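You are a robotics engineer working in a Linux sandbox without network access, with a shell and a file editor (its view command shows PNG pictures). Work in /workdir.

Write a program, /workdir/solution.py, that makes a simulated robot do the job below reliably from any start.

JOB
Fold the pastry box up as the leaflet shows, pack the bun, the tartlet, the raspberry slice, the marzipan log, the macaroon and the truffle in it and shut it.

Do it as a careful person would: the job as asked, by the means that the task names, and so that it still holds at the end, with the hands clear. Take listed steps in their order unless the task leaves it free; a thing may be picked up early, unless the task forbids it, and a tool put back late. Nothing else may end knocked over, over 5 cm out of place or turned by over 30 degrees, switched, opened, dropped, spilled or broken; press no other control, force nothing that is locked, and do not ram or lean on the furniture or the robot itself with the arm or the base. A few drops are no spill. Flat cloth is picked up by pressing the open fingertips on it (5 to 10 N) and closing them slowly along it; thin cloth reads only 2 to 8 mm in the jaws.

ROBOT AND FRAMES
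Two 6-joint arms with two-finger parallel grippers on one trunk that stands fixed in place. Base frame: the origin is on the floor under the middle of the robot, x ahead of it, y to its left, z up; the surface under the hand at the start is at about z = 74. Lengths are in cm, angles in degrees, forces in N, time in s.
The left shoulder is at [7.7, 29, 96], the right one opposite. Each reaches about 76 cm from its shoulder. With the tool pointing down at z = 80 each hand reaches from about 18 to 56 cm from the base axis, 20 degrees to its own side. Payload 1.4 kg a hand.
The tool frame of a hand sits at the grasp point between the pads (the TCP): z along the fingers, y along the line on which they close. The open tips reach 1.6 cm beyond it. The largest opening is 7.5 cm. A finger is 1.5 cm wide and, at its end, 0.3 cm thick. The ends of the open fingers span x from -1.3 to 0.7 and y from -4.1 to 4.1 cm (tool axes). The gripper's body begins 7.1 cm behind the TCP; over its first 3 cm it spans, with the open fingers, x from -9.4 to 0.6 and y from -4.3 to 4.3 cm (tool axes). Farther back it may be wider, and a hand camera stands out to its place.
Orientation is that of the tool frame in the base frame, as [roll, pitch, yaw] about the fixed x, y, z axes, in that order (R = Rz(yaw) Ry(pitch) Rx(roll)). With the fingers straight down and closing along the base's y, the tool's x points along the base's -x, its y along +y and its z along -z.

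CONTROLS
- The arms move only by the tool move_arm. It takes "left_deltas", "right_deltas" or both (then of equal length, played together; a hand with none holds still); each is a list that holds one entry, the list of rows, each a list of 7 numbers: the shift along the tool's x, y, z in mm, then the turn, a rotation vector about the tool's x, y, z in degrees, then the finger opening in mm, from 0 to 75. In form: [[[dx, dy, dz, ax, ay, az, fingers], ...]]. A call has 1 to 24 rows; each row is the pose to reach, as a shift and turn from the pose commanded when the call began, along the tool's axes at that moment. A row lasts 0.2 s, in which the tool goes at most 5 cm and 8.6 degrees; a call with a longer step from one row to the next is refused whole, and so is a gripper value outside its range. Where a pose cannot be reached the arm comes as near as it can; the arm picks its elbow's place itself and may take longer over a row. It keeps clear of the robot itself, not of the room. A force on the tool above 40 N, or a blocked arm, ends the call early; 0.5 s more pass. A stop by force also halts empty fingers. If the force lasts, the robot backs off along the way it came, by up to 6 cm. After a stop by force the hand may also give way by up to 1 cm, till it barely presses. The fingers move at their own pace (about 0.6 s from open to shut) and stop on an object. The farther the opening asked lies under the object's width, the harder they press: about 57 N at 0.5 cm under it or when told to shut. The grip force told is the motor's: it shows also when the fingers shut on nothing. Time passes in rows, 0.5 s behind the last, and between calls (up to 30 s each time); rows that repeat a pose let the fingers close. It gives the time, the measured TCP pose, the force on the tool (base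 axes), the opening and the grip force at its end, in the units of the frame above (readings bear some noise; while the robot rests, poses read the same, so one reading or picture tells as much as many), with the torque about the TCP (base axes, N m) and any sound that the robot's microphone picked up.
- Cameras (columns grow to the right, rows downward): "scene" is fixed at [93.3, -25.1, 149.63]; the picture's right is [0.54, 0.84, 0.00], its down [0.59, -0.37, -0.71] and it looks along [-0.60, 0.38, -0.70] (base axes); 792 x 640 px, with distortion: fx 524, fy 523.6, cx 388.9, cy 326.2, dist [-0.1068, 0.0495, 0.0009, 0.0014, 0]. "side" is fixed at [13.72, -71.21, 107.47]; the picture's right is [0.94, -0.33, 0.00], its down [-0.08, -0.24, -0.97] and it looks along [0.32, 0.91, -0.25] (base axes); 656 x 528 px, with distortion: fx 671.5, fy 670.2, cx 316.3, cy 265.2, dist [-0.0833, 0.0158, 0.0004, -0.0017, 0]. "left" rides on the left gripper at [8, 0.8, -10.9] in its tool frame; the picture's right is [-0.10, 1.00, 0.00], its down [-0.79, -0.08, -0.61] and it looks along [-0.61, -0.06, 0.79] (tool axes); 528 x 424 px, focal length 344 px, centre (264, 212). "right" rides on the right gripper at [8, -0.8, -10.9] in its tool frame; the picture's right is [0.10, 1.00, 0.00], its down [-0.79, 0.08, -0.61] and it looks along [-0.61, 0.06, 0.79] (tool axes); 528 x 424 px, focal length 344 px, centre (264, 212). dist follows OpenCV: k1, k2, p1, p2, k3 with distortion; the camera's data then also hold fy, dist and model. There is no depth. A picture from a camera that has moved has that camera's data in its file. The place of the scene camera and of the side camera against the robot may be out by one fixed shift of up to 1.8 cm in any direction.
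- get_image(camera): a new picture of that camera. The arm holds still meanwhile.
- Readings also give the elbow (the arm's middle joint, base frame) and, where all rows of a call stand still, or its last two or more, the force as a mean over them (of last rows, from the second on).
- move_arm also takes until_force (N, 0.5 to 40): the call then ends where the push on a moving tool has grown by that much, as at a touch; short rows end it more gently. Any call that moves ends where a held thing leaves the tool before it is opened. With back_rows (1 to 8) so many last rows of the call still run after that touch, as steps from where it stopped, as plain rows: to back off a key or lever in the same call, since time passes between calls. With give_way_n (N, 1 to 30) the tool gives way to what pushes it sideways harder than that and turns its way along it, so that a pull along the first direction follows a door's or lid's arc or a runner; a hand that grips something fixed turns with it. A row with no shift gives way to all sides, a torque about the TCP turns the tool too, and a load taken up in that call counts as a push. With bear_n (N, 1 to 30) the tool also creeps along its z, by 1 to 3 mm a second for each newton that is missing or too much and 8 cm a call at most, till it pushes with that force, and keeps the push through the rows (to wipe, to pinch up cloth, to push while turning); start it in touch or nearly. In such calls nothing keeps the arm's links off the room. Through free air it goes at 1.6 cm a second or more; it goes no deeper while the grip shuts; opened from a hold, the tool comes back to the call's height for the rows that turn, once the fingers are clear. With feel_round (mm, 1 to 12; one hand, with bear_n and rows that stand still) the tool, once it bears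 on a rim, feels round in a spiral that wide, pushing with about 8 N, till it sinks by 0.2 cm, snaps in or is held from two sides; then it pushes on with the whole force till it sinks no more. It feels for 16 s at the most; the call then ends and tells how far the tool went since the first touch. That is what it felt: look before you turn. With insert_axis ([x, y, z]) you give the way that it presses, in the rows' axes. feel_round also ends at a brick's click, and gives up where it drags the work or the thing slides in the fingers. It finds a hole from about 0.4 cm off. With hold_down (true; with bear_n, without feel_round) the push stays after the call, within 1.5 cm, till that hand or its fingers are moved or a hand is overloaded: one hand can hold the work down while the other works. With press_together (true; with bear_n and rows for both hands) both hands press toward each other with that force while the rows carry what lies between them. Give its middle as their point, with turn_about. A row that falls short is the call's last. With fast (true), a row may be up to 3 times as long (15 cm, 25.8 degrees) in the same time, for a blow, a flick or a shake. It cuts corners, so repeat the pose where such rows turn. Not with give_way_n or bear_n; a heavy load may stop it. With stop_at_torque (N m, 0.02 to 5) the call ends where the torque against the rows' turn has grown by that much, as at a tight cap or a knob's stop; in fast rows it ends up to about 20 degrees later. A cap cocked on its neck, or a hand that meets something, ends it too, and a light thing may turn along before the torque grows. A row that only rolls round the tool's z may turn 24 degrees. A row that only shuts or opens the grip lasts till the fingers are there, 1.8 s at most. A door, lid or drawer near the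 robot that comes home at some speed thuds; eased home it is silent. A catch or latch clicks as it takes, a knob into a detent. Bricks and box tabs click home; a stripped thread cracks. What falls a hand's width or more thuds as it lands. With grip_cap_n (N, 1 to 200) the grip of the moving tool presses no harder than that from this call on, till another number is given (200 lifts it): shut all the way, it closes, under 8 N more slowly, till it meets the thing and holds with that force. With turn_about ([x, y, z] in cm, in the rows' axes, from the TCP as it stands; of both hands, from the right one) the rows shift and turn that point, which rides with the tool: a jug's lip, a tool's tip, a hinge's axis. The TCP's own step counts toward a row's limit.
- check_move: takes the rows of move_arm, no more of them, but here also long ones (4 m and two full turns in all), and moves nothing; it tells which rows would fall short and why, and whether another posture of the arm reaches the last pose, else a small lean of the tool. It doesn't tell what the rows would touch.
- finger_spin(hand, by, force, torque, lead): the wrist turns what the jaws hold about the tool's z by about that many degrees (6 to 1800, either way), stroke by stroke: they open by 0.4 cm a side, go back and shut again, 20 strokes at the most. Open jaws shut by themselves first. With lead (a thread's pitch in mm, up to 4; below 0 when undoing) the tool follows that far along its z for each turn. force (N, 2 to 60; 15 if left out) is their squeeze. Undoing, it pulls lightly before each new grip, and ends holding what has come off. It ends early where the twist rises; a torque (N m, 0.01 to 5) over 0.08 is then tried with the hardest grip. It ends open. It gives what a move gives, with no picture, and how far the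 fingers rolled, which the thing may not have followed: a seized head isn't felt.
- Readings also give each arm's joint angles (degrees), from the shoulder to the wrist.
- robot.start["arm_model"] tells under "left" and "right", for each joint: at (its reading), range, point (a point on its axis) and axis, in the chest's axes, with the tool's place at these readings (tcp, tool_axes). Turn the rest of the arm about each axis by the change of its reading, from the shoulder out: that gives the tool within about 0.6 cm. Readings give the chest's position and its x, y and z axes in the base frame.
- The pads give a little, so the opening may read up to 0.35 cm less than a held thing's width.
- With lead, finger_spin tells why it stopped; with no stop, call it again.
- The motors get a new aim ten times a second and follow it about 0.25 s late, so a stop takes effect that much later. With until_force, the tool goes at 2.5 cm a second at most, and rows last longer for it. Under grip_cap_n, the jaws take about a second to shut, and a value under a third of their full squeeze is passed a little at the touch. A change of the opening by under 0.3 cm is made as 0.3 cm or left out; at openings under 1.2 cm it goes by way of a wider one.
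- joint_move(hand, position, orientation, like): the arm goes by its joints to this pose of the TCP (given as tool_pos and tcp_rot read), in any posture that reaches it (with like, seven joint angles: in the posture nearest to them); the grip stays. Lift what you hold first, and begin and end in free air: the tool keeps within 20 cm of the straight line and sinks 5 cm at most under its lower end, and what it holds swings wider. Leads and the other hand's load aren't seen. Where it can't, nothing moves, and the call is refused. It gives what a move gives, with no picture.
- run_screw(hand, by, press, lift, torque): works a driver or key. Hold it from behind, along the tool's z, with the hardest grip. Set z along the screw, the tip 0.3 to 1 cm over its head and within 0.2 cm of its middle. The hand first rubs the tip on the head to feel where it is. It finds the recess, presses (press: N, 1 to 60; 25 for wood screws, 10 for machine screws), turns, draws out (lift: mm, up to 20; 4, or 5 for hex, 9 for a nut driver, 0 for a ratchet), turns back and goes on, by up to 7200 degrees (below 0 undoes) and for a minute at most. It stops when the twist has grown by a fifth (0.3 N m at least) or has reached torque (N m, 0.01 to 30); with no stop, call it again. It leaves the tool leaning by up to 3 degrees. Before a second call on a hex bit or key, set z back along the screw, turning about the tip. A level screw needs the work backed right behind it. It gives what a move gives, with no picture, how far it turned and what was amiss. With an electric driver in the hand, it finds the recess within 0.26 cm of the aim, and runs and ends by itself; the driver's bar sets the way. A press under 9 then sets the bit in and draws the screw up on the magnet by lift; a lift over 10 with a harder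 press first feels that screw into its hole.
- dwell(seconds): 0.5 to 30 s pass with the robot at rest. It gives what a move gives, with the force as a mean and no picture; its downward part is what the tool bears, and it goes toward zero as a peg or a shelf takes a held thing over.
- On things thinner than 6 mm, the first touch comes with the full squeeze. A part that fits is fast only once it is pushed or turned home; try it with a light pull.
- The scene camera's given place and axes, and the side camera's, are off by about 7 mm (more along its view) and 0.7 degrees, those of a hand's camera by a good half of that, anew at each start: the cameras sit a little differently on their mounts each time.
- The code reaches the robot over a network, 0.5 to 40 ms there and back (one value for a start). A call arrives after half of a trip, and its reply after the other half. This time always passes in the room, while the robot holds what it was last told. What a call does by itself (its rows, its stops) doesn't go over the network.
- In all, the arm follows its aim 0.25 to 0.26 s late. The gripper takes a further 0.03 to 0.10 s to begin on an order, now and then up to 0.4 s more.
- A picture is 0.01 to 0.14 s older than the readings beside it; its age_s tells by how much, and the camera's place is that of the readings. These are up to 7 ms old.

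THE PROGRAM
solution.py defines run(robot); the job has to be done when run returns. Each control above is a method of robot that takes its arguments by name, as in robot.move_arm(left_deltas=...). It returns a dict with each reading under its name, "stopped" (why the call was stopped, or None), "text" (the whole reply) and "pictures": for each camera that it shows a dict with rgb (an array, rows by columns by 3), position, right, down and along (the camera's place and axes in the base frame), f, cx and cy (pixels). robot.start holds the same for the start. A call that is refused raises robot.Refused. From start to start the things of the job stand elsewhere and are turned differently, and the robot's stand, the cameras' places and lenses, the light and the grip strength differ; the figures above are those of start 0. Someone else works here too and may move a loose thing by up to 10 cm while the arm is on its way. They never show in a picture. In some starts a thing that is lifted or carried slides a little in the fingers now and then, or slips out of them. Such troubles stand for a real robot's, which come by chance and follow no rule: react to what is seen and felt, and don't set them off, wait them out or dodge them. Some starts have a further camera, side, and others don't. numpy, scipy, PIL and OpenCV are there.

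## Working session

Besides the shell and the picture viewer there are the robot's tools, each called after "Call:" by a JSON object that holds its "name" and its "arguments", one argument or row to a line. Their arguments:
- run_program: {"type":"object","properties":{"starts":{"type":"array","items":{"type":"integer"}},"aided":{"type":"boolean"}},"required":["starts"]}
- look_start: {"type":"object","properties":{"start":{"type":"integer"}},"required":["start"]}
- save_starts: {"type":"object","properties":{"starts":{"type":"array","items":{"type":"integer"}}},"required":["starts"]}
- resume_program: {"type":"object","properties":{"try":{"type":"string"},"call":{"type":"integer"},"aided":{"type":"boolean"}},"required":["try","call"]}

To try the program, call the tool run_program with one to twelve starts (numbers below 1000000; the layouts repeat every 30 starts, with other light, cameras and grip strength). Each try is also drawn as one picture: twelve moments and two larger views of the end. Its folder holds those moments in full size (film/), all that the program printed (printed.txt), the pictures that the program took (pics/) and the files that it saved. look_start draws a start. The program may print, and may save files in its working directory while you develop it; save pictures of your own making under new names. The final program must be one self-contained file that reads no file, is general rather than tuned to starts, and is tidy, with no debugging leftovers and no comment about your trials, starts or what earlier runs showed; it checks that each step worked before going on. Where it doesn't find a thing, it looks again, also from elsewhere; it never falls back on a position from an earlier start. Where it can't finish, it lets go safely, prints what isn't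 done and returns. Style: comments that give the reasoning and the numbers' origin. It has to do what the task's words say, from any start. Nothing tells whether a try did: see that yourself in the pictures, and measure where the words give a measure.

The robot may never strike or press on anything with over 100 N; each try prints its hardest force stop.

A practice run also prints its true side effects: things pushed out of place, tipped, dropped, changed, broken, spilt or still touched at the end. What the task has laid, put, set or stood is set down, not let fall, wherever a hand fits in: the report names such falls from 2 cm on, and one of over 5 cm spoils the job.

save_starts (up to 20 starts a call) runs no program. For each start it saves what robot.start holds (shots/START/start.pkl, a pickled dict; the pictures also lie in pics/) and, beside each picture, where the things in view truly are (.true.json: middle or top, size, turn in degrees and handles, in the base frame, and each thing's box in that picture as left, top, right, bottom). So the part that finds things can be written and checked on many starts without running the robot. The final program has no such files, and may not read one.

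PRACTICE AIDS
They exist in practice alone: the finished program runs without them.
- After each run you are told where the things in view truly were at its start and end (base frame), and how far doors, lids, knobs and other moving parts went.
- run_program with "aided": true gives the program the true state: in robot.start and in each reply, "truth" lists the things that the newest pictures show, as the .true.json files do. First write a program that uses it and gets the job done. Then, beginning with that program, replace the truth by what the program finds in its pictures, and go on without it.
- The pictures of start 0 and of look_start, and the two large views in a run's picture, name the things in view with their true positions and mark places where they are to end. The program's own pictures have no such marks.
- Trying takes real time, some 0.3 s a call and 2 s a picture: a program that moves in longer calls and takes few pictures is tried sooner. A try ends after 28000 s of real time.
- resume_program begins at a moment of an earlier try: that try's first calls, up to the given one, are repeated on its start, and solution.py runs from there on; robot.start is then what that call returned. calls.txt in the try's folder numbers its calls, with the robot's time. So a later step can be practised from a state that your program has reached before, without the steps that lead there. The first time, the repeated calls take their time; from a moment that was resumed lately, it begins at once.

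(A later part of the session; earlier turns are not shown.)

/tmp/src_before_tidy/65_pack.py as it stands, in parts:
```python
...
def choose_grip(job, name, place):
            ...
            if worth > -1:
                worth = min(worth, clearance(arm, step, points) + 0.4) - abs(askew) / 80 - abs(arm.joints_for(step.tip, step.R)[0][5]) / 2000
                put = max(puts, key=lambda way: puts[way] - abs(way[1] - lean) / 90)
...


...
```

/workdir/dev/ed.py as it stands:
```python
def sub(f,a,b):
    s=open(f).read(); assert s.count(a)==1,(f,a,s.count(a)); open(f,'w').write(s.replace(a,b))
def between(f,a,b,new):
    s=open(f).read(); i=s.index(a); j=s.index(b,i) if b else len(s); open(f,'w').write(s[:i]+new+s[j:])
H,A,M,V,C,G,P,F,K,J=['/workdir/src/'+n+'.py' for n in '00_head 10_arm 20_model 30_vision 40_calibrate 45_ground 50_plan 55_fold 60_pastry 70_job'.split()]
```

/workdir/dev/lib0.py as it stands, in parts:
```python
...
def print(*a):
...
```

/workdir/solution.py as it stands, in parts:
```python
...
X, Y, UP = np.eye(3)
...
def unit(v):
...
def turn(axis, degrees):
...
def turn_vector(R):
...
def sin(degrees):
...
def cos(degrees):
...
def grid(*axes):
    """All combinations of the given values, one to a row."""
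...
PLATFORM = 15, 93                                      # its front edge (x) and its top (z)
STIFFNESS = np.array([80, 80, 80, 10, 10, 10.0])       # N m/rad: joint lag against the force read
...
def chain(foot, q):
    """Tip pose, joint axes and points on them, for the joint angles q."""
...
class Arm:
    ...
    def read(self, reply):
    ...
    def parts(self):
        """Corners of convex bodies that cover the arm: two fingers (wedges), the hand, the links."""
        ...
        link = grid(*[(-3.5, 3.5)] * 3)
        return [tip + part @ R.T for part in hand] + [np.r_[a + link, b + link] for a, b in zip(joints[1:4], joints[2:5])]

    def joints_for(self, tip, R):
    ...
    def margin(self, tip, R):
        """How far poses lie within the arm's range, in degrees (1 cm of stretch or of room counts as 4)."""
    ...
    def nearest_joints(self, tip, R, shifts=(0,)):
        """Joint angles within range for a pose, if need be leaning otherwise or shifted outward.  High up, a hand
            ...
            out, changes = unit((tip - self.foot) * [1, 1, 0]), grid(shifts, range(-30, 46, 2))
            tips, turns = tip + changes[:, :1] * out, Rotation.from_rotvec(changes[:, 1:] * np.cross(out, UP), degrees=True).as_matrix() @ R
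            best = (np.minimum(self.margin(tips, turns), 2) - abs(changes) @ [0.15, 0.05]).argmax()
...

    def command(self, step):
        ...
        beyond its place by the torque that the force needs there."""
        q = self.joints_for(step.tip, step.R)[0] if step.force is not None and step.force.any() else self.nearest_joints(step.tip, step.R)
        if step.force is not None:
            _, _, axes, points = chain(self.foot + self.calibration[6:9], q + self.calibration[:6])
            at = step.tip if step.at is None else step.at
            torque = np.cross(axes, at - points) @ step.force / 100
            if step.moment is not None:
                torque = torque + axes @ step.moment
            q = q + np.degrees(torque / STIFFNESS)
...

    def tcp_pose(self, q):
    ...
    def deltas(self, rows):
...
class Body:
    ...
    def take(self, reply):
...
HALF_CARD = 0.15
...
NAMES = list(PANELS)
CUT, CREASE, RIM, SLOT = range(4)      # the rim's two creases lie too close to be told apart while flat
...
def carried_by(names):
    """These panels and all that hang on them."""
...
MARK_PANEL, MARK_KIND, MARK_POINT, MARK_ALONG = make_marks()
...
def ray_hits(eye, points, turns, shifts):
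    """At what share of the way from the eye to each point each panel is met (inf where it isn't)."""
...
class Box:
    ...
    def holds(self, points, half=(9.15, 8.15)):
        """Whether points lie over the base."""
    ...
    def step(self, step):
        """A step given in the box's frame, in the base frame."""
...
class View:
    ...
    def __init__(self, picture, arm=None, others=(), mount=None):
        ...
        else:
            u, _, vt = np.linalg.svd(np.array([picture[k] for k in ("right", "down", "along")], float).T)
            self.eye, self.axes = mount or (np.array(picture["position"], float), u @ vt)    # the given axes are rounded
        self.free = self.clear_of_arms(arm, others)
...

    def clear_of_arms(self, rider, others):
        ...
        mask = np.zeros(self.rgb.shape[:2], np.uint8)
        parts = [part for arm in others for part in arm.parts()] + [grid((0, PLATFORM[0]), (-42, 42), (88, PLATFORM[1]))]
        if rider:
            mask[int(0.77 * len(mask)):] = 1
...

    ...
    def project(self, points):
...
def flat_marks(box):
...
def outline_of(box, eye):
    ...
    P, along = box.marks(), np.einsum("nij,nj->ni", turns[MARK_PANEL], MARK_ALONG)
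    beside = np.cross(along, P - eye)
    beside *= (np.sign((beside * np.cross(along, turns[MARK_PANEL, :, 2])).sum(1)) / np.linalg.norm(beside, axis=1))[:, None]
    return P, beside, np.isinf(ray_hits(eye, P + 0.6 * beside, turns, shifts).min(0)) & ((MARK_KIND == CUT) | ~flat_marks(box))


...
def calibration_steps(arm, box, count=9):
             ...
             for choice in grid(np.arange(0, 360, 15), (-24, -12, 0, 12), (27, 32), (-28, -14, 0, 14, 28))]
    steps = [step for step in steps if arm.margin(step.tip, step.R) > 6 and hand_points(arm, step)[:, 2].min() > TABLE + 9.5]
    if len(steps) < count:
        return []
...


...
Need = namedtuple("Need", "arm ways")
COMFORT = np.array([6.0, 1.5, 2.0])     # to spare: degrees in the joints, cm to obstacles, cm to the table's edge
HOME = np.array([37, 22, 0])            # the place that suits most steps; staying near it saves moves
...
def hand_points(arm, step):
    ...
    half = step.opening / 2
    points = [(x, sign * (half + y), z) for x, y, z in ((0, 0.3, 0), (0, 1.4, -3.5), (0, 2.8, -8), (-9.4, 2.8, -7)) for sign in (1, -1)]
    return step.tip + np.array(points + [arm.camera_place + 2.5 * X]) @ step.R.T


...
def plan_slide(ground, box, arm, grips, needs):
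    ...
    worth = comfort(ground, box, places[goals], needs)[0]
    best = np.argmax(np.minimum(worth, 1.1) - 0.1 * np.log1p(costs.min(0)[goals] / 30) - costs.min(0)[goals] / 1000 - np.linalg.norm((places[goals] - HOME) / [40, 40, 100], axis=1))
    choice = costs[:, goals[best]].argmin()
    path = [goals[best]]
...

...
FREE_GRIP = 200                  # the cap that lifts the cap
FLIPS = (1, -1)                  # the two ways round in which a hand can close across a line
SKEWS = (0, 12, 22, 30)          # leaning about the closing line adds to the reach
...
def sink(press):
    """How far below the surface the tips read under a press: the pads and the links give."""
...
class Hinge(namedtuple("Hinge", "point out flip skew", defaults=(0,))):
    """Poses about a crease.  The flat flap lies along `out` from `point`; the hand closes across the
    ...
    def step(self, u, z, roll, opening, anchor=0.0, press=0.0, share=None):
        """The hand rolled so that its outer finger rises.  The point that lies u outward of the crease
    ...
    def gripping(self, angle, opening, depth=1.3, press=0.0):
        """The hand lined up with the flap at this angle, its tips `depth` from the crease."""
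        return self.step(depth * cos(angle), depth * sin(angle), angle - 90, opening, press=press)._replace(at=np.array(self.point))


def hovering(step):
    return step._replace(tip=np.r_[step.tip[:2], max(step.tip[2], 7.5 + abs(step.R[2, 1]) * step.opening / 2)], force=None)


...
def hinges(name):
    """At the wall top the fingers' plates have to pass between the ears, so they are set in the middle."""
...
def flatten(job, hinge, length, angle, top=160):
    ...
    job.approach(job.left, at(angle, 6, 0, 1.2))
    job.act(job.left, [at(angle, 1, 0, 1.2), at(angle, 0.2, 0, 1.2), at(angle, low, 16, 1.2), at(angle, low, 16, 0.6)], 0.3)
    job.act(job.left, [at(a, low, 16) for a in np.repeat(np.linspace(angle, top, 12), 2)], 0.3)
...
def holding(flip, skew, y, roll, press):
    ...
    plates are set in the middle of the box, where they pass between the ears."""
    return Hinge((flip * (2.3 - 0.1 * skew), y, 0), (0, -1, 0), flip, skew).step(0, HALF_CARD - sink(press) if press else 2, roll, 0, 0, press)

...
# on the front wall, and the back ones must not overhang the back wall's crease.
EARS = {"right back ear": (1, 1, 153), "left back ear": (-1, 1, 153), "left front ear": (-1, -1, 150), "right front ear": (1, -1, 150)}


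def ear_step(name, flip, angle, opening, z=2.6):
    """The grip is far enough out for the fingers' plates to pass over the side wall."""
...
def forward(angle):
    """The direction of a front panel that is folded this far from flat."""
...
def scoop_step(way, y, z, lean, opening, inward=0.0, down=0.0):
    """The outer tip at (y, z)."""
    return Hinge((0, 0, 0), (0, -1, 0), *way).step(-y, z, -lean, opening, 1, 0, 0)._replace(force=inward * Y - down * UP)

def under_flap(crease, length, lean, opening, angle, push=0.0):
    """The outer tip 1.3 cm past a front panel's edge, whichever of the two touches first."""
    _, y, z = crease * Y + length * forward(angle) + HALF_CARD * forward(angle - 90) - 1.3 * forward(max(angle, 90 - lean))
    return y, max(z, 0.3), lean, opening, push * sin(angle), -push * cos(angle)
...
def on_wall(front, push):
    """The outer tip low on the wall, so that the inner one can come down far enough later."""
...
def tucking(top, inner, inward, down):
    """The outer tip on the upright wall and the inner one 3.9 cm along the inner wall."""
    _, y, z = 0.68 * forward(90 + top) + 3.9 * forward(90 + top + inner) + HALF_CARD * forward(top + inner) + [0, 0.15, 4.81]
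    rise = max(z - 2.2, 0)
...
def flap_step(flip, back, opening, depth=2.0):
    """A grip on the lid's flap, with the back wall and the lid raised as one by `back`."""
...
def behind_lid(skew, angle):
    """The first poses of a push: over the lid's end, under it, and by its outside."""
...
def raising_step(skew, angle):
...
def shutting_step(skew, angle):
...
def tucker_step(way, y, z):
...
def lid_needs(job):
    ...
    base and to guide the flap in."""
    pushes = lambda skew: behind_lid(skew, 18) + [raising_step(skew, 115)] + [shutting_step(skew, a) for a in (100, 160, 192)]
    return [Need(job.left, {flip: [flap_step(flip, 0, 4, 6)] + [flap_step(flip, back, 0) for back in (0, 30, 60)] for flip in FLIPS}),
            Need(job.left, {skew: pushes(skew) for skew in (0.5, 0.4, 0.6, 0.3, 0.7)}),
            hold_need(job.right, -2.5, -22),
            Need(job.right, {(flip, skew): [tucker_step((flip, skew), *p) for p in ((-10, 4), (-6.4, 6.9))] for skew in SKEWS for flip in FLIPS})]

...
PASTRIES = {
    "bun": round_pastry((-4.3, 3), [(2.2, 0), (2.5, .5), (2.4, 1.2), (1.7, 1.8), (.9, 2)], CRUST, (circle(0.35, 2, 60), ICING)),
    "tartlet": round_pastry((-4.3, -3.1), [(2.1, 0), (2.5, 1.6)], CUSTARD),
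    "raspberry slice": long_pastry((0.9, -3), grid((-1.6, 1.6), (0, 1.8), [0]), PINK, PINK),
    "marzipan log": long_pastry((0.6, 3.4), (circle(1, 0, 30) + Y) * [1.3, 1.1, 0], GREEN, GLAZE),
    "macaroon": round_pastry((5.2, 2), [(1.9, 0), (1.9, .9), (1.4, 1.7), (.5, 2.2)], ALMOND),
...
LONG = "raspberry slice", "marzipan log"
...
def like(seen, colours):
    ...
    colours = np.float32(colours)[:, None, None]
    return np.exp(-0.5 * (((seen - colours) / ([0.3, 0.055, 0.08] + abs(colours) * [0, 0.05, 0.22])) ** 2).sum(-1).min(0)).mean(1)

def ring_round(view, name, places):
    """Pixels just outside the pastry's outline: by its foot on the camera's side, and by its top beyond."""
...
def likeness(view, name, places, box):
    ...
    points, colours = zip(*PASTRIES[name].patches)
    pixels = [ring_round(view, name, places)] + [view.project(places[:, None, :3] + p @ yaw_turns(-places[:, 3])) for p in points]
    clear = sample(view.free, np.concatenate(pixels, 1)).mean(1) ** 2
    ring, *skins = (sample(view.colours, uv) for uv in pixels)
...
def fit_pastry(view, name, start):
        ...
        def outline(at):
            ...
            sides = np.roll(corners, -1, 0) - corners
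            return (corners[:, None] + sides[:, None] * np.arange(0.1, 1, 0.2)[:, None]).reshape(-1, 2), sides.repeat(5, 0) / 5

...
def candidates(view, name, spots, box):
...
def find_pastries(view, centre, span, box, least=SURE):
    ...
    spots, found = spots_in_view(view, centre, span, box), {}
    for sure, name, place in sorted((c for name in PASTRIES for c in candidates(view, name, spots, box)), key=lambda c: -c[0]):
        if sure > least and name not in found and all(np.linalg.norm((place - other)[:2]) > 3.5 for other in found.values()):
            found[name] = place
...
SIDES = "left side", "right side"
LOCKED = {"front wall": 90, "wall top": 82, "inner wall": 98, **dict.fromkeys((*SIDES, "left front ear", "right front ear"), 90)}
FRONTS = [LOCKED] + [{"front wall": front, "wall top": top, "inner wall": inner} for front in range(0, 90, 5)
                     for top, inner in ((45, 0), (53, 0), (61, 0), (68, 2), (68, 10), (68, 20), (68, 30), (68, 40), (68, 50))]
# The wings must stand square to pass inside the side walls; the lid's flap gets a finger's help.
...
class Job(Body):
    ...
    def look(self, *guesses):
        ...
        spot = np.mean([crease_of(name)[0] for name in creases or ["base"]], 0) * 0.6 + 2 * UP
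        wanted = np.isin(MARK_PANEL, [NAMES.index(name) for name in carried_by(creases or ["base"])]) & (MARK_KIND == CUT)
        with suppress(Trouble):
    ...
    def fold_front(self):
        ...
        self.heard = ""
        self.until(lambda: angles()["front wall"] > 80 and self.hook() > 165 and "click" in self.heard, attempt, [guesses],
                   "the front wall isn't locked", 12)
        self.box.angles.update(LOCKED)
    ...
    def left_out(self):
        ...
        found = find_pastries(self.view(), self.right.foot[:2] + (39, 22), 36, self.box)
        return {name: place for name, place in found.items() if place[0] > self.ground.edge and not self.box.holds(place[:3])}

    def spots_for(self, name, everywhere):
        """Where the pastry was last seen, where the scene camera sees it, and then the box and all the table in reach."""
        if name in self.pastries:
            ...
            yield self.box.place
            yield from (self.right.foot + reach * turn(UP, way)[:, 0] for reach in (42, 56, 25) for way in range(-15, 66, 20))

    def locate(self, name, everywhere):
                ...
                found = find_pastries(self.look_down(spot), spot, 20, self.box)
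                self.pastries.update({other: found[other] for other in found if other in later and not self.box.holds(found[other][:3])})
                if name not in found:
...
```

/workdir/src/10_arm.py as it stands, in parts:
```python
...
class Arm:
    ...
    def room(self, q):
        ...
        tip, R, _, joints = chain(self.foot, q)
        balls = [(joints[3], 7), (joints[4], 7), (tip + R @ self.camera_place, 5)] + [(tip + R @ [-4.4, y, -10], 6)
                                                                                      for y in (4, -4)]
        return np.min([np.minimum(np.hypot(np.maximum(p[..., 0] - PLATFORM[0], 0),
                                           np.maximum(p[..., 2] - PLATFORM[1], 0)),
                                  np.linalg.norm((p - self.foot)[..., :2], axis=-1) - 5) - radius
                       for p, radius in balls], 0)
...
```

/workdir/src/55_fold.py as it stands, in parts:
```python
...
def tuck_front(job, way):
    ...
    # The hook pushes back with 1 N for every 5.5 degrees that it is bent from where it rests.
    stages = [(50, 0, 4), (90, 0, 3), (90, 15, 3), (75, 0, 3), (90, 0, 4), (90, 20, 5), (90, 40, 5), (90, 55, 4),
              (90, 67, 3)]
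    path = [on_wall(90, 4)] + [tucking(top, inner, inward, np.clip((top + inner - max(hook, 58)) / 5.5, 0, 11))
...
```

```bash
cd /workdir; python - <<'E'
import re
exec(open('dev/ed.py').read())
Q='/workdir/src/65_pack.py'
def rs(f,a,b):
    """whitespace-insensitive replace"""
    s=open(f).read(); pat=r'\s+'.join(map(re.escape,a.split())); m=re.findall(pat,s)
    assert len(m)==1,(f,a,len(m))
    open(f,'w').write(re.sub(pat,lambda _:b,s))
rs(A,'''return [tip + part @ R.T for part in hand] + [np.r_[a + link, b + link] for a, b in zip(joints[1:4], joints[2:5])]''',
'''links = [np.r_[a + link, b + link] for a, b in zip(joints[1:4], joints[2:5])]
        return [tip + part @ R.T for part in hand] + links''')
rs(A,'''balls = [(joints[3], 7), (joints[4], 7), (tip + R @ self.camera_place, 5)] + [(tip + R @ [-4.4, y, -10], 6) for y in (4, -4)]
return np.min([np.minimum(np.hypot(np.maximum(p[..., 0] - PLATFORM[0], 0), np.maximum(p[..., 2] - PLATFORM[1], 0)),
np.linalg.norm((p - self.foot)[..., :2], axis=-1) - 5) - radius for p, radius in balls], 0)''',
'''balls = [(joints[3], 7), (joints[4], 7), (tip + R @ self.camera_place, 5)]
        balls += [(tip + R @ [-4.4, y, -10], 6) for y in (4, -4)]
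        to_platform = lambda p: np.hypot(np.maximum(p[..., 0] - PLATFORM[0], 0), np.maximum(p[..., 2] - PLATFORM[1], 0))
        to_turret = lambda p: np.linalg.norm((p - self.foot)[..., :2], axis=-1) - 5
        return np.min([np.minimum(to_platform(p), to_turret(p)) - radius for p, radius in balls], 0)''')
rs(A,'''tips, turns = tip + changes[:, :1] * out, Rotation.from_rotvec(changes[:, 1:] * np.cross(out, UP), degrees=True).as_matrix() @ R''',
'''tips, turns = tip + changes[:, :1] * out, rotations(np.cross(out, UP), changes[:, 1]) @ R''')
rs(A,'''q = self.joints_for(step.tip, step.R)[0] if step.force is not None and step.force.any() else self.nearest_joints(step.tip, step.R)
        if step.force is not None:
            _, _, axes, points = chain(self.foot + self.calibration[6:9], q + self.calibration[:6])
            at = step.tip if step.at is None else step.at
            torque = np.cross(axes, at - np.array(points)) @ step.force / 100
            q = q + np.degrees(torque / STIFFNESS)
        return self.tcp_pose(q)''',
'''if step.force is None or not step.force.any():
            return self.tcp_pose(self.nearest_joints(step.tip, step.R))
        q = self.joints_for(step.tip, step.R)[0]
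        _, _, axes, points = chain(self.foot + self.calibration[6:9], q + self.calibration[:6])
        at = step.tip if step.at is None else step.at
        torque = np.cross(axes, at - np.array(points)) @ step.force / 100
        return self.tcp_pose(q + np.degrees(torque / STIFFNESS))''')
rs(A,'''return [[*map(float, 10 * R0.T @ (p - p0)), *map(float, turn_vector(R0.T @ R)), float(np.clip(10 * opening, 0, 75))] for p, R, opening in rows]''',
'''return [np.r_[10 * R0.T @ (p - p0), turn_vector(R0.T @ R), np.clip(10 * opening, 0, 75)].tolist()
                for p, R, opening in rows]''')
rs(A,'''try: reply = self.take(self.robot.move_arm(**{a.side + "_deltas": [a.deltas(rows)] for a, rows in parts.items()}, **options))''',
'''deltas = {a.side + "_deltas": [a.deltas(rows)] for a, rows in parts.items()}
                try:
                    reply = self.take(self.robot.move_arm(**deltas, **options))''')
rs(A,'''try: reply = self.take(self.robot.joint_move(hand=arm.side, position=place.tolist(), like=arm.posture,
orientation=Rotation.from_matrix(R).as_euler("xyz", degrees=True).tolist()))''',
'''pose = dict(position=place.tolist(), orientation=Rotation.from_matrix(R).as_euler("xyz", degrees=True).tolist())
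        try:
            reply = self.take(self.robot.joint_move(hand=arm.side, like=arm.posture, **pose))''')
rs(V,'''u, _, vt = np.linalg.svd(np.array([picture[k] for k in ("right", "down", "along")], float).T)
self.eye, self.axes = mount or (np.array(picture["position"], float), u @ vt)    # the given axes are rounded''',
'''# The given axes are rounded, so the nearest true turn stands in for them.
            u, _, vt = np.linalg.svd(np.array([picture[k] for k in ("right", "down", "along")], float).T)
            self.eye, self.axes = mount or (np.array(picture["position"], float), u @ vt)''')
rs(V,'''parts = [part for arm in others for part in arm.parts()] + [grid((0, PLATFORM[0]), (-42, 42), (88, PLATFORM[1]))]''',
'''parts = [part for arm in others for part in arm.parts()]
        parts.append(grid((0, PLATFORM[0]), (-42, 42), (88, PLATFORM[1])))''')
rs(V,'''beside = np.cross(along, P - eye)
beside *= (np.sign((beside * np.cross(along, turns[MARK_PANEL, :, 2])).sum(1)) / np.linalg.norm(beside, axis=1))[:, None]
return P, beside, np.isinf(ray_hits(eye, P + 0.6 * beside, turns, shifts).min(0)) & ((MARK_KIND == CUT) | ~flat_marks(box))''',
'''beside, outward = np.cross(along, P - eye), np.cross(along, turns[MARK_PANEL, :, 2])
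    beside *= (np.sign((beside * outward).sum(1)) / np.linalg.norm(beside, axis=1))[:, None]
    open_beside = np.isinf(ray_hits(eye, P + 0.6 * beside, turns, shifts).min(0))
    return P, beside, open_beside & ((MARK_KIND == CUT) | ~flat_marks(box))''')
rs(V,'''inner, outer = (view.project((box.origin + (P + s * out) @ turn(UP, yaw).T).astype(np.float32) + shifts[:, None]) for s in (-1, 1))''',
'''inner, outer = (view.project(np.float32(box.origin + (P + s * out) @ turn(UP, yaw).T) + shifts[:, None])
                        for s in (-1, 1))''')
rs(C,'''steps = [step for step in steps if arm.margin(step.tip, step.R) > 6 and''','''steps = [step for step in steps
             if arm.margin(step.tip, step.R) > 6 and''')
rs(P,'''points = [(x, sign * (half + y), z) for x, y, z in''','''points = [(x, sign * (half + y), z)
              for x, y, z in''')
rs(P,'''(-9.4, 2.8, -7)) for sign in (1, -1)]''','''(-9.4, 2.8, -7)) for sign in (1, -1)]''')
rs(P,'''parts.append((places[live, 0] + (rotations(UP, places[live, 2]) @ step.at)[:, 0] - ground.edge) / COMFORT[2])''',
'''pressed = places[live, 0] + (rotations(UP, places[live, 2]) @ step.at)[:, 0]
                    parts.append((pressed - ground.edge) / COMFORT[2])''')
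rs(P,'''best = np.argmax(np.minimum(worth, 1.1) - 0.1 * np.log1p(costs.min(0)[goals] / 30) - costs.min(0)[goals] / 1000
- np.linalg.norm((places[goals] - HOME) / [40, 40, 100], axis=1))''',
'''cost, from_home = costs.min(0)[goals], np.linalg.norm((places[goals] - HOME) / [40, 40, 100], axis=1)
    best = np.argmax(np.minimum(worth, 1.1) - 0.1 * np.log1p(cost / 30) - cost / 1000 - from_home)''')
rs(F,'''return self.step(depth * cos(angle), depth * sin(angle), angle - 90, opening, press=press)._replace(at=np.array(self.point))''',
'''step = self.step(depth * cos(angle), depth * sin(angle), angle - 90, opening, press=press)
        return step._replace(at=np.array(self.point))''')
rs(F,'''return step._replace(tip=np.r_[step.tip[:2], max(step.tip[2], 7.5 + abs(step.R[2, 1]) * step.opening / 2)], force=None)''',
'''height = max(step.tip[2], 7.5 + abs(step.R[2, 1]) * step.opening / 2)
    return step._replace(tip=np.r_[step.tip[:2], height], force=None)''')
rs(F,'''hinge.step(-inside, 7, 0, 7.5, -1)], grip_cap_n=FREE_GRIP)''','''hinge.step(-inside, 7, 0, 7.5, -1)], grip_cap_n=FREE_GRIP)''')
rs(F,'''job.act(job.left, [at(angle, 1, 0, 1.2), at(angle, 0.2, 0, 1.2), at(angle, low, 16, 1.2), at(angle, low, 16, 0.6)], 0.3)''',
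'''landing = [at(angle, 1, 0, 1.2), at(angle, 0.2, 0, 1.2), at(angle, low, 16, 1.2), at(angle, low, 16, 0.6)]
    job.act(job.left, landing, 0.3)''')
rs(F,'''return Hinge((flip * (2.3 - 0.1 * skew), y, 0), (0, -1, 0), flip, skew).step(0, HALF_CARD - sink(press) if press else 2, roll, 0, 0, press)''',
'''hinge = Hinge((flip * (2.3 - 0.1 * skew), y, 0), (0, -1, 0), flip, skew)
    return hinge.step(0, HALF_CARD - sink(press) if press else 2, roll, 0, 0, press)''')
rs(F,'''EARS = {"right back ear": (1, 1, 153), "left back ear": (-1, 1, 153), "left front ear": (-1, -1, 150), "right front ear": (1, -1, 150)}''',
'''EARS = {"right back ear": (1, 1, 153), "left back ear": (-1, 1, 153),
        "left front ear": (-1, -1, 150), "right front ear": (1, -1, 150)}''')
rs(F,'''return Need(arm, {flip: [ear_step(name, flip, 0, 3, 7.5)] + [ear_step(name, flip, a, 0) for a in np.linspace(0, EARS[name][2] - 6, 6)] for flip in FLIPS})''',
'''angles = np.linspace(0, EARS[name][2] - 6, 6)
    return Need(arm, {flip: [ear_step(name, flip, 0, 3, 7.5)] + [ear_step(name, flip, a, 0) for a in angles]
                      for flip in FLIPS})''')
rs(F,'''return Hinge((0, 0, 0), (0, -1, 0), *way).step(-y, z, -lean, opening, 1, 0, 0)._replace(force=inward * Y - down * UP)''',
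'''step = Hinge((0, 0, 0), (0, -1, 0), *way).step(-y, z, -lean, opening, 1, 0, 0)
    return step._replace(force=inward * Y - down * UP)''')
rs(F,'''_, y, z = crease * Y + length * forward(angle) + HALF_CARD * forward(angle - 90) - 1.3 * forward(max(angle, 90 - lean))''',
'''edge = crease * Y + length * forward(angle) + HALF_CARD * forward(angle - 90)
    _, y, z = edge - 1.3 * forward(max(angle, 90 - lean))''')
rs(F,'''_, y, z = 0.68 * forward(90 + top) + 3.9 * forward(90 + top + inner) + HALF_CARD * forward(top + inner) + [0, 0.15, 4.81]''',
'''crease = 0.68 * forward(90 + top) + [0, 0.15, 4.81]
    _, y, z = crease + 3.9 * forward(90 + top + inner) + HALF_CARD * forward(top + inner)''')
rs(F,'''scoop_step(way, -14.5, 0.8, 40, 7.5), scoop_step(way, *on_wall(90, 0)), scoop_step(way, -8.3, 1, 0, 2.4), scoop_step(way, -9, 7, 0, 4)]''',
'''scoop_step(way, -14.5, 0.8, 40, 7.5), scoop_step(way, *on_wall(90, 0)),
                scoop_step(way, -8.3, 1, 0, 2.4), scoop_step(way, -9, 7, 0, 4)]''')
rs(F,'''stages = [(50, 0, 4), (90, 0, 3), (90, 15, 3), (75, 0, 3), (90, 0, 4), (90, 20, 5), (90, 40, 5), (90, 55, 4), (90, 67, 3)]''',
'''stages = [(50, 0, 4), (90, 0, 3), (90, 15, 3), (75, 0, 3),
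              (90, 0, 4), (90, 20, 5), (90, 40, 5), (90, 55, 4), (90, 67, 3)]''')
rs(F,'''pushes = lambda skew: behind_lid(skew, 18) + [raising_step(skew, 115)] + [shutting_step(skew, a) for a in (100, 160, 192)]
return [Need(job.left, {flip: [flap_step(flip, 0, 4, 6)] + [flap_step(flip, back, 0) for back in (0, 30, 60)] for flip in FLIPS}),''',
'''lifts = lambda flip: [flap_step(flip, 0, 4, 6)] + [flap_step(flip, back, 0) for back in (0, 30, 60)]
    pushes = lambda skew: (behind_lid(skew, 18) + [raising_step(skew, 115)]
                           + [shutting_step(skew, a) for a in (100, 160, 192)])
    tucks = lambda way: [tucker_step(way, *point) for point in ((-10, 4), (-6.4, 6.9))]
    return [Need(job.left, {flip: lifts(flip) for flip in FLIPS}),''')
rs(F,'''Need(job.right, {(flip, skew): [tucker_step((flip, skew), *p) for p in ((-10, 4), (-6.4, 6.9))] for skew in SKEWS for flip in FLIPS})]''',
'''Need(job.right, {(flip, skew): tucks((flip, skew)) for skew in SKEWS for flip in FLIPS})]''')
rs(K,'''return np.exp(-0.5 * (((seen - colours) / ([0.3, 0.055, 0.08] + abs(colours) * [0, 0.05, 0.22])) ** 2).sum(-1).min(0)).mean(1)''',
'''spread = [0.3, 0.055, 0.08] + abs(colours) * [0, 0.05, 0.22]
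    return np.exp(-0.5 * (((seen - colours) / spread) ** 2).sum(-1).min(0)).mean(1)''')
rs(K,'''pixels = [ring_round(view, name, places)] + [view.project(places[:, None, :3] + p @ rotations(UP, -places[:, 3])) for p in points]''',
'''pixels = [ring_round(view, name, places)]
    pixels += [view.project(places[:, None, :3] + p @ rotations(UP, -places[:, 3])) for p in points]''')
rs(K,'''return (corners[:, None] + sides[:, None] * np.arange(0.1, 1, 0.2)[:, None]).reshape(-1, 2), sides.repeat(5, 0) / 5''',
'''points = corners[:, None] + sides[:, None] * np.arange(0.1, 1, 0.2)[:, None]
            return points.reshape(-1, 2), sides.repeat(5, 0) / 5''')
rs(K,'''for sure, name, place in sorted((c for name in PASTRIES for c in candidates(view, name, spots, box)), key=lambda c: -c[0]):
if sure > least and name not in found and all(np.linalg.norm((place - other)[:2]) > 3.5 for other in found.values()):''',
'''options = [option for name in PASTRIES for option in candidates(view, name, spots, box)]
    for sure, name, place in sorted(options, key=lambda option: -option[0]):
        apart = all(np.linalg.norm((place - other)[:2]) > 3.5 for other in found.values())
        if sure > least and name not in found and apart:''')
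rs(Q,'''options = [] for heading, askew in grid((place[3], place[3] + 180), range(-24, 25, 8)) if name in LONG else grid(range(0, 360, 10), [0]):''',
'''headings = grid((place[3], place[3] + 180), range(-24, 25, 8)) if name in LONG else grid(range(0, 360, 10), [0])
    options = []
    for heading, askew in headings:''')
rs(Q,'''worth = min(worth, clearance(arm, step, points) + 0.4) - abs(askew) / 80 - abs(arm.joints_for(step.tip, step.R)[0][5]) / 2000''',
'''spin = arm.joints_for(step.tip, step.R)[0][5]
                worth = min(worth, clearance(arm, step, points) + 0.4) - abs(askew) / 80 - abs(spin) / 2000''')
rs(J,'''FRONTS = [LOCKED] + [{"front wall": front, "wall top": top, "inner wall": inner} for front in range(0, 90, 5)
for top, inner in ((45, 0), (53, 0), (61, 0), (68, 2), (68, 10), (68, 20), (68, 30), (68, 40), (68, 50))]''',
'''HOOKS = (45, 0), (53, 0), (61, 0), (68, 2), (68, 10), (68, 20), (68, 30), (68, 40), (68, 50)
FRONTS = [LOCKED] + [{"front wall": front, "wall top": top, "inner wall": inner}
                     for front in range(0, 90, 5) for top, inner in HOOKS]''')
rs(J,'''wanted = np.isin(MARK_PANEL, [NAMES.index(name) for name in carried_by(creases or ["base"])]) & (MARK_KIND == CUT)''',
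'''panels = [NAMES.index(name) for name in carried_by(creases or ["base"])]
        wanted = np.isin(MARK_PANEL, panels) & (MARK_KIND == CUT)''')
rs(J,'''for name in SIDES for hinge in hinges(name) for along''','''for name in SIDES for hinge in hinges(name) for along''')
rs(J,'''self.until(lambda: angles()["front wall"] > 80 and self.hook() > 165 and "click" in self.heard, attempt, [guesses],
"the front wall isn't locked", 12)''','''locked = lambda: angles()["front wall"] > 80 and self.hook() > 165 and "click" in self.heard
        self.until(locked, attempt, [guesses], "the front wall isn't locked", 12)''')
rs(J,'''return {name: place for name, place in found.items() if place[0] > self.ground.edge and''','''return {name: place for name, place in found.items()
                if place[0] > self.ground.edge and''')
rs(J,'''"""Where the pastry was last seen, where the scene camera sees it, and then the box and all the table in reach."""''',
'''"""Where the pastry was last seen, where the scene camera sees it, then the box and the table in reach."""''')
rs(J,'''yield from (self.right.foot + reach * turn(UP, way)[:, 0] for reach in (42, 56, 25) for way in range(-15, 66, 20))''',
'''yield from (self.right.foot + reach * turn(UP, way)[:, 0]
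                        for reach in (42, 56, 25) for way in range(-15, 66, 20))''')
rs(J,'''self.pastries.update({other: found[other] for other in found if other in later and not self.box.holds(found[other][:3])})''',
'''self.pastries.update({other: place for other, place in found.items()
                                      if other in later and not self.box.holds(place[:3])})''')
rs(J,'''return any(fit.support > 0.57 and fit.count > 50 and np.linalg.norm((fit.box.place - self.box.place) * [1, 1, 0.1]) < 1 for fit in fits)''',
'''shift = lambda fit: np.linalg.norm((fit.box.place - self.box.place) * [1, 1, 0.1])
        return any(fit.support > 0.57 and fit.count > 50 and shift(fit) < 1 for fit in fits)''')
E
awk 'length>120 {print FILENAME": "FNR": "$0}' src/*.py; cat src/*.py > solution.py; python -c "
import solution as s, numpy as np
from scipy.spatial.transform import Rotation
o=s.unit([1,2,0]); c=s.grid((0,2),range(-30,46,2))
print(abs(Rotation.from_rotvec(c[:,1:]*np.cross(o,s.UP),degrees=True).as_matrix()-s.rotations(np.cross(o,s.UP),c[:,1])).max())"; wc solution.py; cp solution.py /tmp/sol_v1.py
```

```text
2.220446049250313e-16
  2301  16011 120742 solution.py
```

Call:
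{"name": "run_program", "arguments": {
  "starts": [1040,1041,1042,1045,1047,1048,1049,1030,1021,1025,1046,1023]
}}

```text
start 1040: the program ran to its end; ended at 2112 s after 875 calls; force stops 1, the hardest at 40 N; side effects: none; picture: runs/088_start1040/film.png
truly, at the start (base frame, cm): pastry box middle [42.0, 15.9, 74.1], turned -92.0 degrees; bun middle [47.0, -9.7, 75.8], turned -35.0 degrees; pastry box inside top [42.2, 15.8, 74.3], turned -92.0 degrees; tartlet middle [54.8, -15.2, 75.6], turned -35.0 degrees; raspberry slice middle [42.1, -16.6, 75.7], turned -35.0 degrees; marzipan log middle [50.0, -22.1, 75.9], turned -35.0 degrees; macaroon middle [37.2, -23.6, 75.9], turned -35.0 degrees; truffle middle [45.1, -29.1, 75.9], turned -35.0 degrees; pastry box right front ear middle [30.9, 4.7, 74.1], turned to -0.0 degrees (shut 90.0, open 0.0); pastry box wall top middle [28.7, 16.3, 74.1], turned to -0.0 degrees (shut 90.0, open 0.0); pastry box inner wall middle [26.0, 16.4, 74.1], turned to 0.0 degrees (shut 90.0, open 0.0); pastry box front wall middle [31.4, 16.2, 74.1], turned to -0.0 degrees (shut 90.0, open 0.0); pastry box right side middle [41.6, 4.3, 74.1], turned to 0.0 degrees (shut 90.0, open 0.0); pastry box left front ear middle [31.7, 27.8, 74.1], turned to -0.0 degrees (shut 90.0, open 0.0); pastry board middle [46.0, -19.4, 74.4], turned -35.0 degrees; pastry box right back ear middle [52.1, 4.0, 74.1], turned to 0.0 degrees (shut 90.0, open 0.0)
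truly, at the end (base frame, cm): pastry box middle [36.4, 16.6, 74.1], turned 1.0 degrees; bun middle [32.1, 19.2, 75.3], turned 27.0 degrees; pastry box inside top [36.4, 16.8, 74.3], turned 1.0 degrees; tartlet middle [32.3, 13.0, 75.1], turned 35.0 degrees; raspberry slice middle [37.3, 13.4, 75.2], turned 90.0 degrees; marzipan log middle [37.1, 19.8, 75.4], turned 80.0 degrees; macaroon middle [41.4, 18.4, 75.4], turned 43.0 degrees; truffle middle [41.7, 12.8, 75.4], turned 54.0 degrees; pastry box left back ear middle [29.7, 24.3, 76.6], turned to 89.4 degrees (shut 90.0, open 0.0); pastry box back wall middle [36.2, 24.9, 76.6], turned to 87.4 degrees (shut 90.0, open 0.0); pastry box right back ear middle [42.7, 24.6, 76.6], turned to 89.5 degrees (shut 90.0, open 0.0); pastry box left lid wing middle [27.7, 16.8, 77.1], turned to 91.6 degrees (shut 90.0, open 0.0); pastry box lid middle [36.4, 17.3, 78.9], turned to 92.6 degrees (shut 90.0, open 0.0); pastry box left side middle [27.2, 16.4, 76.6], turned to 89.5 degrees (shut 90.0, open 0.0); pastry board middle [46.0, -19.4, 74.4], turned -35.0 degrees; pastry box leaflet middle [62.1, 52.5, 87.3], turned -93.0 degrees
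truly, parts that move: pastry box right front ear turns from 90 (shut) to 0 (open) degrees: -0 at the start, -7.7 to 149.4 on the way, 89.6 at the end; pastry box wall top turns from 90 (shut) to 0 (open) degrees: -0 at the start, -0.2 to 106.4 on the way, 81.2 at the end; pastry box inner wall turns from 90 (shut) to 0 (open) degrees: 0 at the start, -3 to 109.3 on the way, 97.9 at the end; pastry box front wall turns from 90 (shut) to 0 (open) degrees: -0 at the start, -2.7 to 91.5 on the way, 89.5 at the end; pastry box right side turns from 90 (shut) to 0 (open) degrees: 0 at the start, 0 to 138.3 on the way, 89.6 at the end; pastry box left front ear turns from 90 (shut) to 0 (open) degrees: -0 at the start, -6.3 to 148.7 on the way, 89.6 at the end; pastry box right back ear turns from 90 (shut) to 0 (open) degrees: 0 at the start, -7.7 to 152.5 on the way, 89.5 at the end; pastry box left side turns from 90 (shut) to 0 (open) degrees: 0 at the start, 0 to 138.8 on the way, 89.5 at the end
The box is folded, packed and shut.

start 1041: the program ran to its end; ended at 2092 s after 880 calls; force stops 0; side effects: none; picture: runs/088_start1041/film.png
truly, at the start (base frame, cm): pastry box middle [30.0, 27.5, 74.1], turned -27.0 degrees; bun middle [35.4, -11.1, 75.8], turned 99.0 degrees; pastry box inside top [30.1, 27.7, 74.3], turned -27.0 degrees; tartlet middle [33.8, -1.7, 75.6], turned 99.0 degrees; raspberry slice middle [43.8, -9.8, 75.7], turned 99.0 degrees; marzipan log middle [42.2, -0.3, 75.9], turned 99.0 degrees; macaroon middle [52.2, -8.4, 75.9], turned 99.0 degrees; truffle middle [50.6, 1.1, 75.9], turned 99.0 degrees; pastry box right side middle [40.3, 22.3, 74.1], turned to 0.0 degrees (shut 90.0, open 0.0); pastry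 box right front ear middle [35.5, 12.7, 74.1], turned to -0.0 degrees (shut 90.0, open 0.0); pastry box front wall middle [25.2, 18.1, 74.1], turned to -0.0 degrees (shut 90.0, open 0.0); pastry box wall top middle [24.0, 15.6, 74.1], turned to -0.0 degrees (shut 90.0, open 0.0); pastry box inner wall middle [22.8, 13.2, 74.1], turned to -0.0 degrees (shut 90.0, open 0.0); pastry box right back ear middle [45.0, 31.7, 74.1], turned to 0.0 degrees (shut 90.0, open 0.0); pastry box back wall middle [34.7, 37.0, 74.1], turned to -0.0 degrees (shut 90.0, open 0.0); pastry box left side middle [19.7, 32.7, 74.1], turned to 0.0 degrees (shut 90.0, open 0.0)
truly, at the end (base frame, cm): pastry box middle [35.6, 16.1, 74.1], turned 0.0 degrees; bun middle [31.3, 18.6, 75.3], turned -129.0 degrees; pastry box inside top [35.6, 16.3, 74.3], turned 0.0 degrees; tartlet middle [31.6, 12.9, 75.1], turned 138.0 degrees; raspberry slice middle [36.6, 13.1, 75.2], turned 90.0 degrees; marzipan log middle [36.4, 19.5, 75.4], turned 81.0 degrees; macaroon middle [41.0, 18.1, 75.4], turned 148.0 degrees; truffle middle [41.0, 12.3, 75.4], turned 148.0 degrees; pastry box left back ear middle [29.0, 23.9, 76.6], turned to 89.4 degrees (shut 90.0, open 0.0); pastry box back wall middle [35.5, 24.4, 76.6], turned to 87.4 degrees (shut 90.0, open 0.0); pastry box right back ear middle [41.9, 24.0, 76.5], turned to 89.5 degrees (shut 90.0, open 0.0); pastry box left lid wing middle [26.8, 16.5, 77.0], turned to 88.6 degrees (shut 90.0, open 0.0); pastry box lid middle [35.6, 16.8, 78.8], turned to 93.5 degrees (shut 90.0, open 0.0); pastry box left side middle [26.4, 16.0, 76.6], turned to 89.5 degrees (shut 90.0, open 0.0); pastry box right lid wing middle [44.3, 16.6, 77.0], turned to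 89.2 degrees (shut 90.0, open 0.0); pastry box right side middle [44.7, 16.2, 76.6], turned to 91.3 degrees (shut 90.0, open 0.0)
truly, parts that move: pastry box right side turns from 90 (shut) to 0 (open) degrees: 0 at the start, 0 to 138.8 on the way, 91.3 at the end; pastry box right front ear turns from 90 (shut) to 0 (open) degrees: -0 at the start, -8.9 to 148.9 on the way, 89.6 at the end; pastry box front wall turns from 90 (shut) to 0 (open) degrees: -0 at the start, -3.2 to 90.3 on the way, 89.5 at the end; pastry box wall top turns from 90 (shut) to 0 (open) degrees: -0 at the start, -0.2 to 106.6 on the way, 81 at the end; pastry box inner wall turns from 90 (shut) to 0 (open) degrees: -0 at the start, -2.5 to 112.1 on the way, 98.1 at the end; pastry box right back ear turns from 90 (shut) to 0 (open) degrees: 0 at the start, -8.9 to 152.3 on the way, 89.5 at the end; pastry box back wall turns from 90 (shut) to 0 (open) degrees: -0 at the start, -0.6 to 90.5 on the way, 87.4 at the end; pastry box left side turns from 90 (shut) to 0 (open) degrees: 0 at the start, 0 to 139.4 on the way, 89.5 at the end
The box is folded, packed and shut.

start 1042: the program ran to its end; ended at 1970 s after 813 calls; force stops 2, the hardest at 40 N; side effects: none; picture: runs/088_start1042/film.png
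truly, at the start (base frame, cm): pastry box middle [40.8, 15.5, 74.1], turned -17.0 degrees; bun middle [51.7, -13.5, 75.8], turned -70.0 degrees; pastry box inside top [40.9, 15.7, 74.3], turned -17.0 degrees; tartlet middle [54.9, -22.6, 75.6], turned -70.0 degrees; raspberry slice middle [43.7, -16.4, 75.7], turned -70.0 degrees; marzipan log middle [46.9, -25.4, 75.9], turned -70.0 degrees; macaroon middle [35.7, -19.3, 75.9], turned -70.0 degrees; truffle middle [38.9, -28.3, 75.9], turned -70.0 degrees; pastry box left front ear middle [26.7, 8.5, 74.1], turned to -0.0 degrees (shut 90.0, open 0.0); pastry box wall top middle [37.0, 2.8, 74.1], turned to -0.0 degrees (shut 90.0, open 0.0); pastry box front wall middle [37.8, 5.4, 74.1], turned to -0.0 degrees (shut 90.0, open 0.0); pastry box inner wall middle [36.3, 0.2, 74.1], turned to -0.0 degrees (shut 90.0, open 0.0); pastry box left side middle [29.8, 18.8, 74.1], turned to 0.0 degrees (shut 90.0, open 0.0); pastry box right front ear middle [48.8, 1.9, 74.1], turned to -0.0 degrees (shut 90.0, open 0.0); pastry box left back ear middle [32.8, 28.9, 74.1], turned to 0.0 degrees (shut 90.0, open 0.0); pastry box right side middle [51.9, 12.2, 74.1], turned to 0.0 degrees (shut 90.0, open 0.0)
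truly, at the end (base frame, cm): pastry box middle [35.0, 14.7, 74.1], turned 0.0 degrees; bun middle [31.0, 17.8, 75.3], turned -2.0 degrees; pastry box inside top [35.0, 14.9, 74.3], turned 0.0 degrees; tartlet middle [30.8, 11.5, 75.1], turned 8.0 degrees; raspberry slice middle [36.0, 11.9, 75.2], turned 88.0 degrees; marzipan log middle [35.8, 18.3, 75.4], turned 79.0 degrees; macaroon middle [40.2, 16.6, 75.4], turned -5.0 degrees; truffle middle [40.2, 11.6, 75.4], turned 17.0 degrees; pastry box left back ear middle [28.5, 22.6, 76.6], turned to 89.4 degrees (shut 90.0, open 0.0); pastry box back wall middle [35.0, 23.0, 76.6], turned to 87.4 degrees (shut 90.0, open 0.0); pastry box right back ear middle [41.5, 22.6, 76.6], turned to 89.4 degrees (shut 90.0, open 0.0); pastry box left lid wing middle [26.3, 15.2, 77.1], turned to 91.4 degrees (shut 90.0, open 0.0); pastry board middle [45.3, -20.9, 74.4], turned -70.0 degrees; pastry box lid middle [35.0, 15.4, 78.9], turned to 92.8 degrees (shut 90.0, open 0.0); pastry box left side middle [25.8, 14.8, 76.6], turned to 89.5 degrees (shut 90.0, open 0.0); pastry box right lid wing middle [43.6, 15.1, 77.1], turned to 92.0 degrees (shut 90.0, open 0.0)
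truly, parts that move: pastry box left front ear turns from 90 (shut) to 0 (open) degrees: -0 at the start, -4.8 to 148.2 on the way, 89.6 at the end; pastry box wall top turns from 90 (shut) to 0 (open) degrees: -0 at the start, -0.2 to 106.3 on the way, 80.8 at the end; pastry box front wall turns from 90 (shut) to 0 (open) degrees: -0 at the start, -1.3 to 90.8 on the way, 89.5 at the end; pastry box inner wall turns from 90 (shut) to 0 (open) degrees: -0 at the start, -2.9 to 107.9 on the way, 98.2 at the end; pastry box left side turns from 90 (shut) to 0 (open) degrees: 0 at the start, 0 to 137.9 on the way, 89.5 at the end; pastry box right front ear turns from 90 (shut) to 0 (open) degrees: -0 at the start, -6.4 to 149.5 on the way, 89.6 at the end; pastry box left back ear turns from 90 (shut) to 0 (open) degrees: 0 at the start, -5 to 152.1 on the way, 89.4 at the end; pastry box right side turns from 90 (shut) to 0 (open) degrees: 0 at the start, 0 to 138.9 on the way, 89.5 at the end
The box is folded, packed and shut.

start 1045: the program ran to its end; ended at 1870 s after 766 calls; force stops 0; side effects: none; picture: runs/088_start1045/film.png
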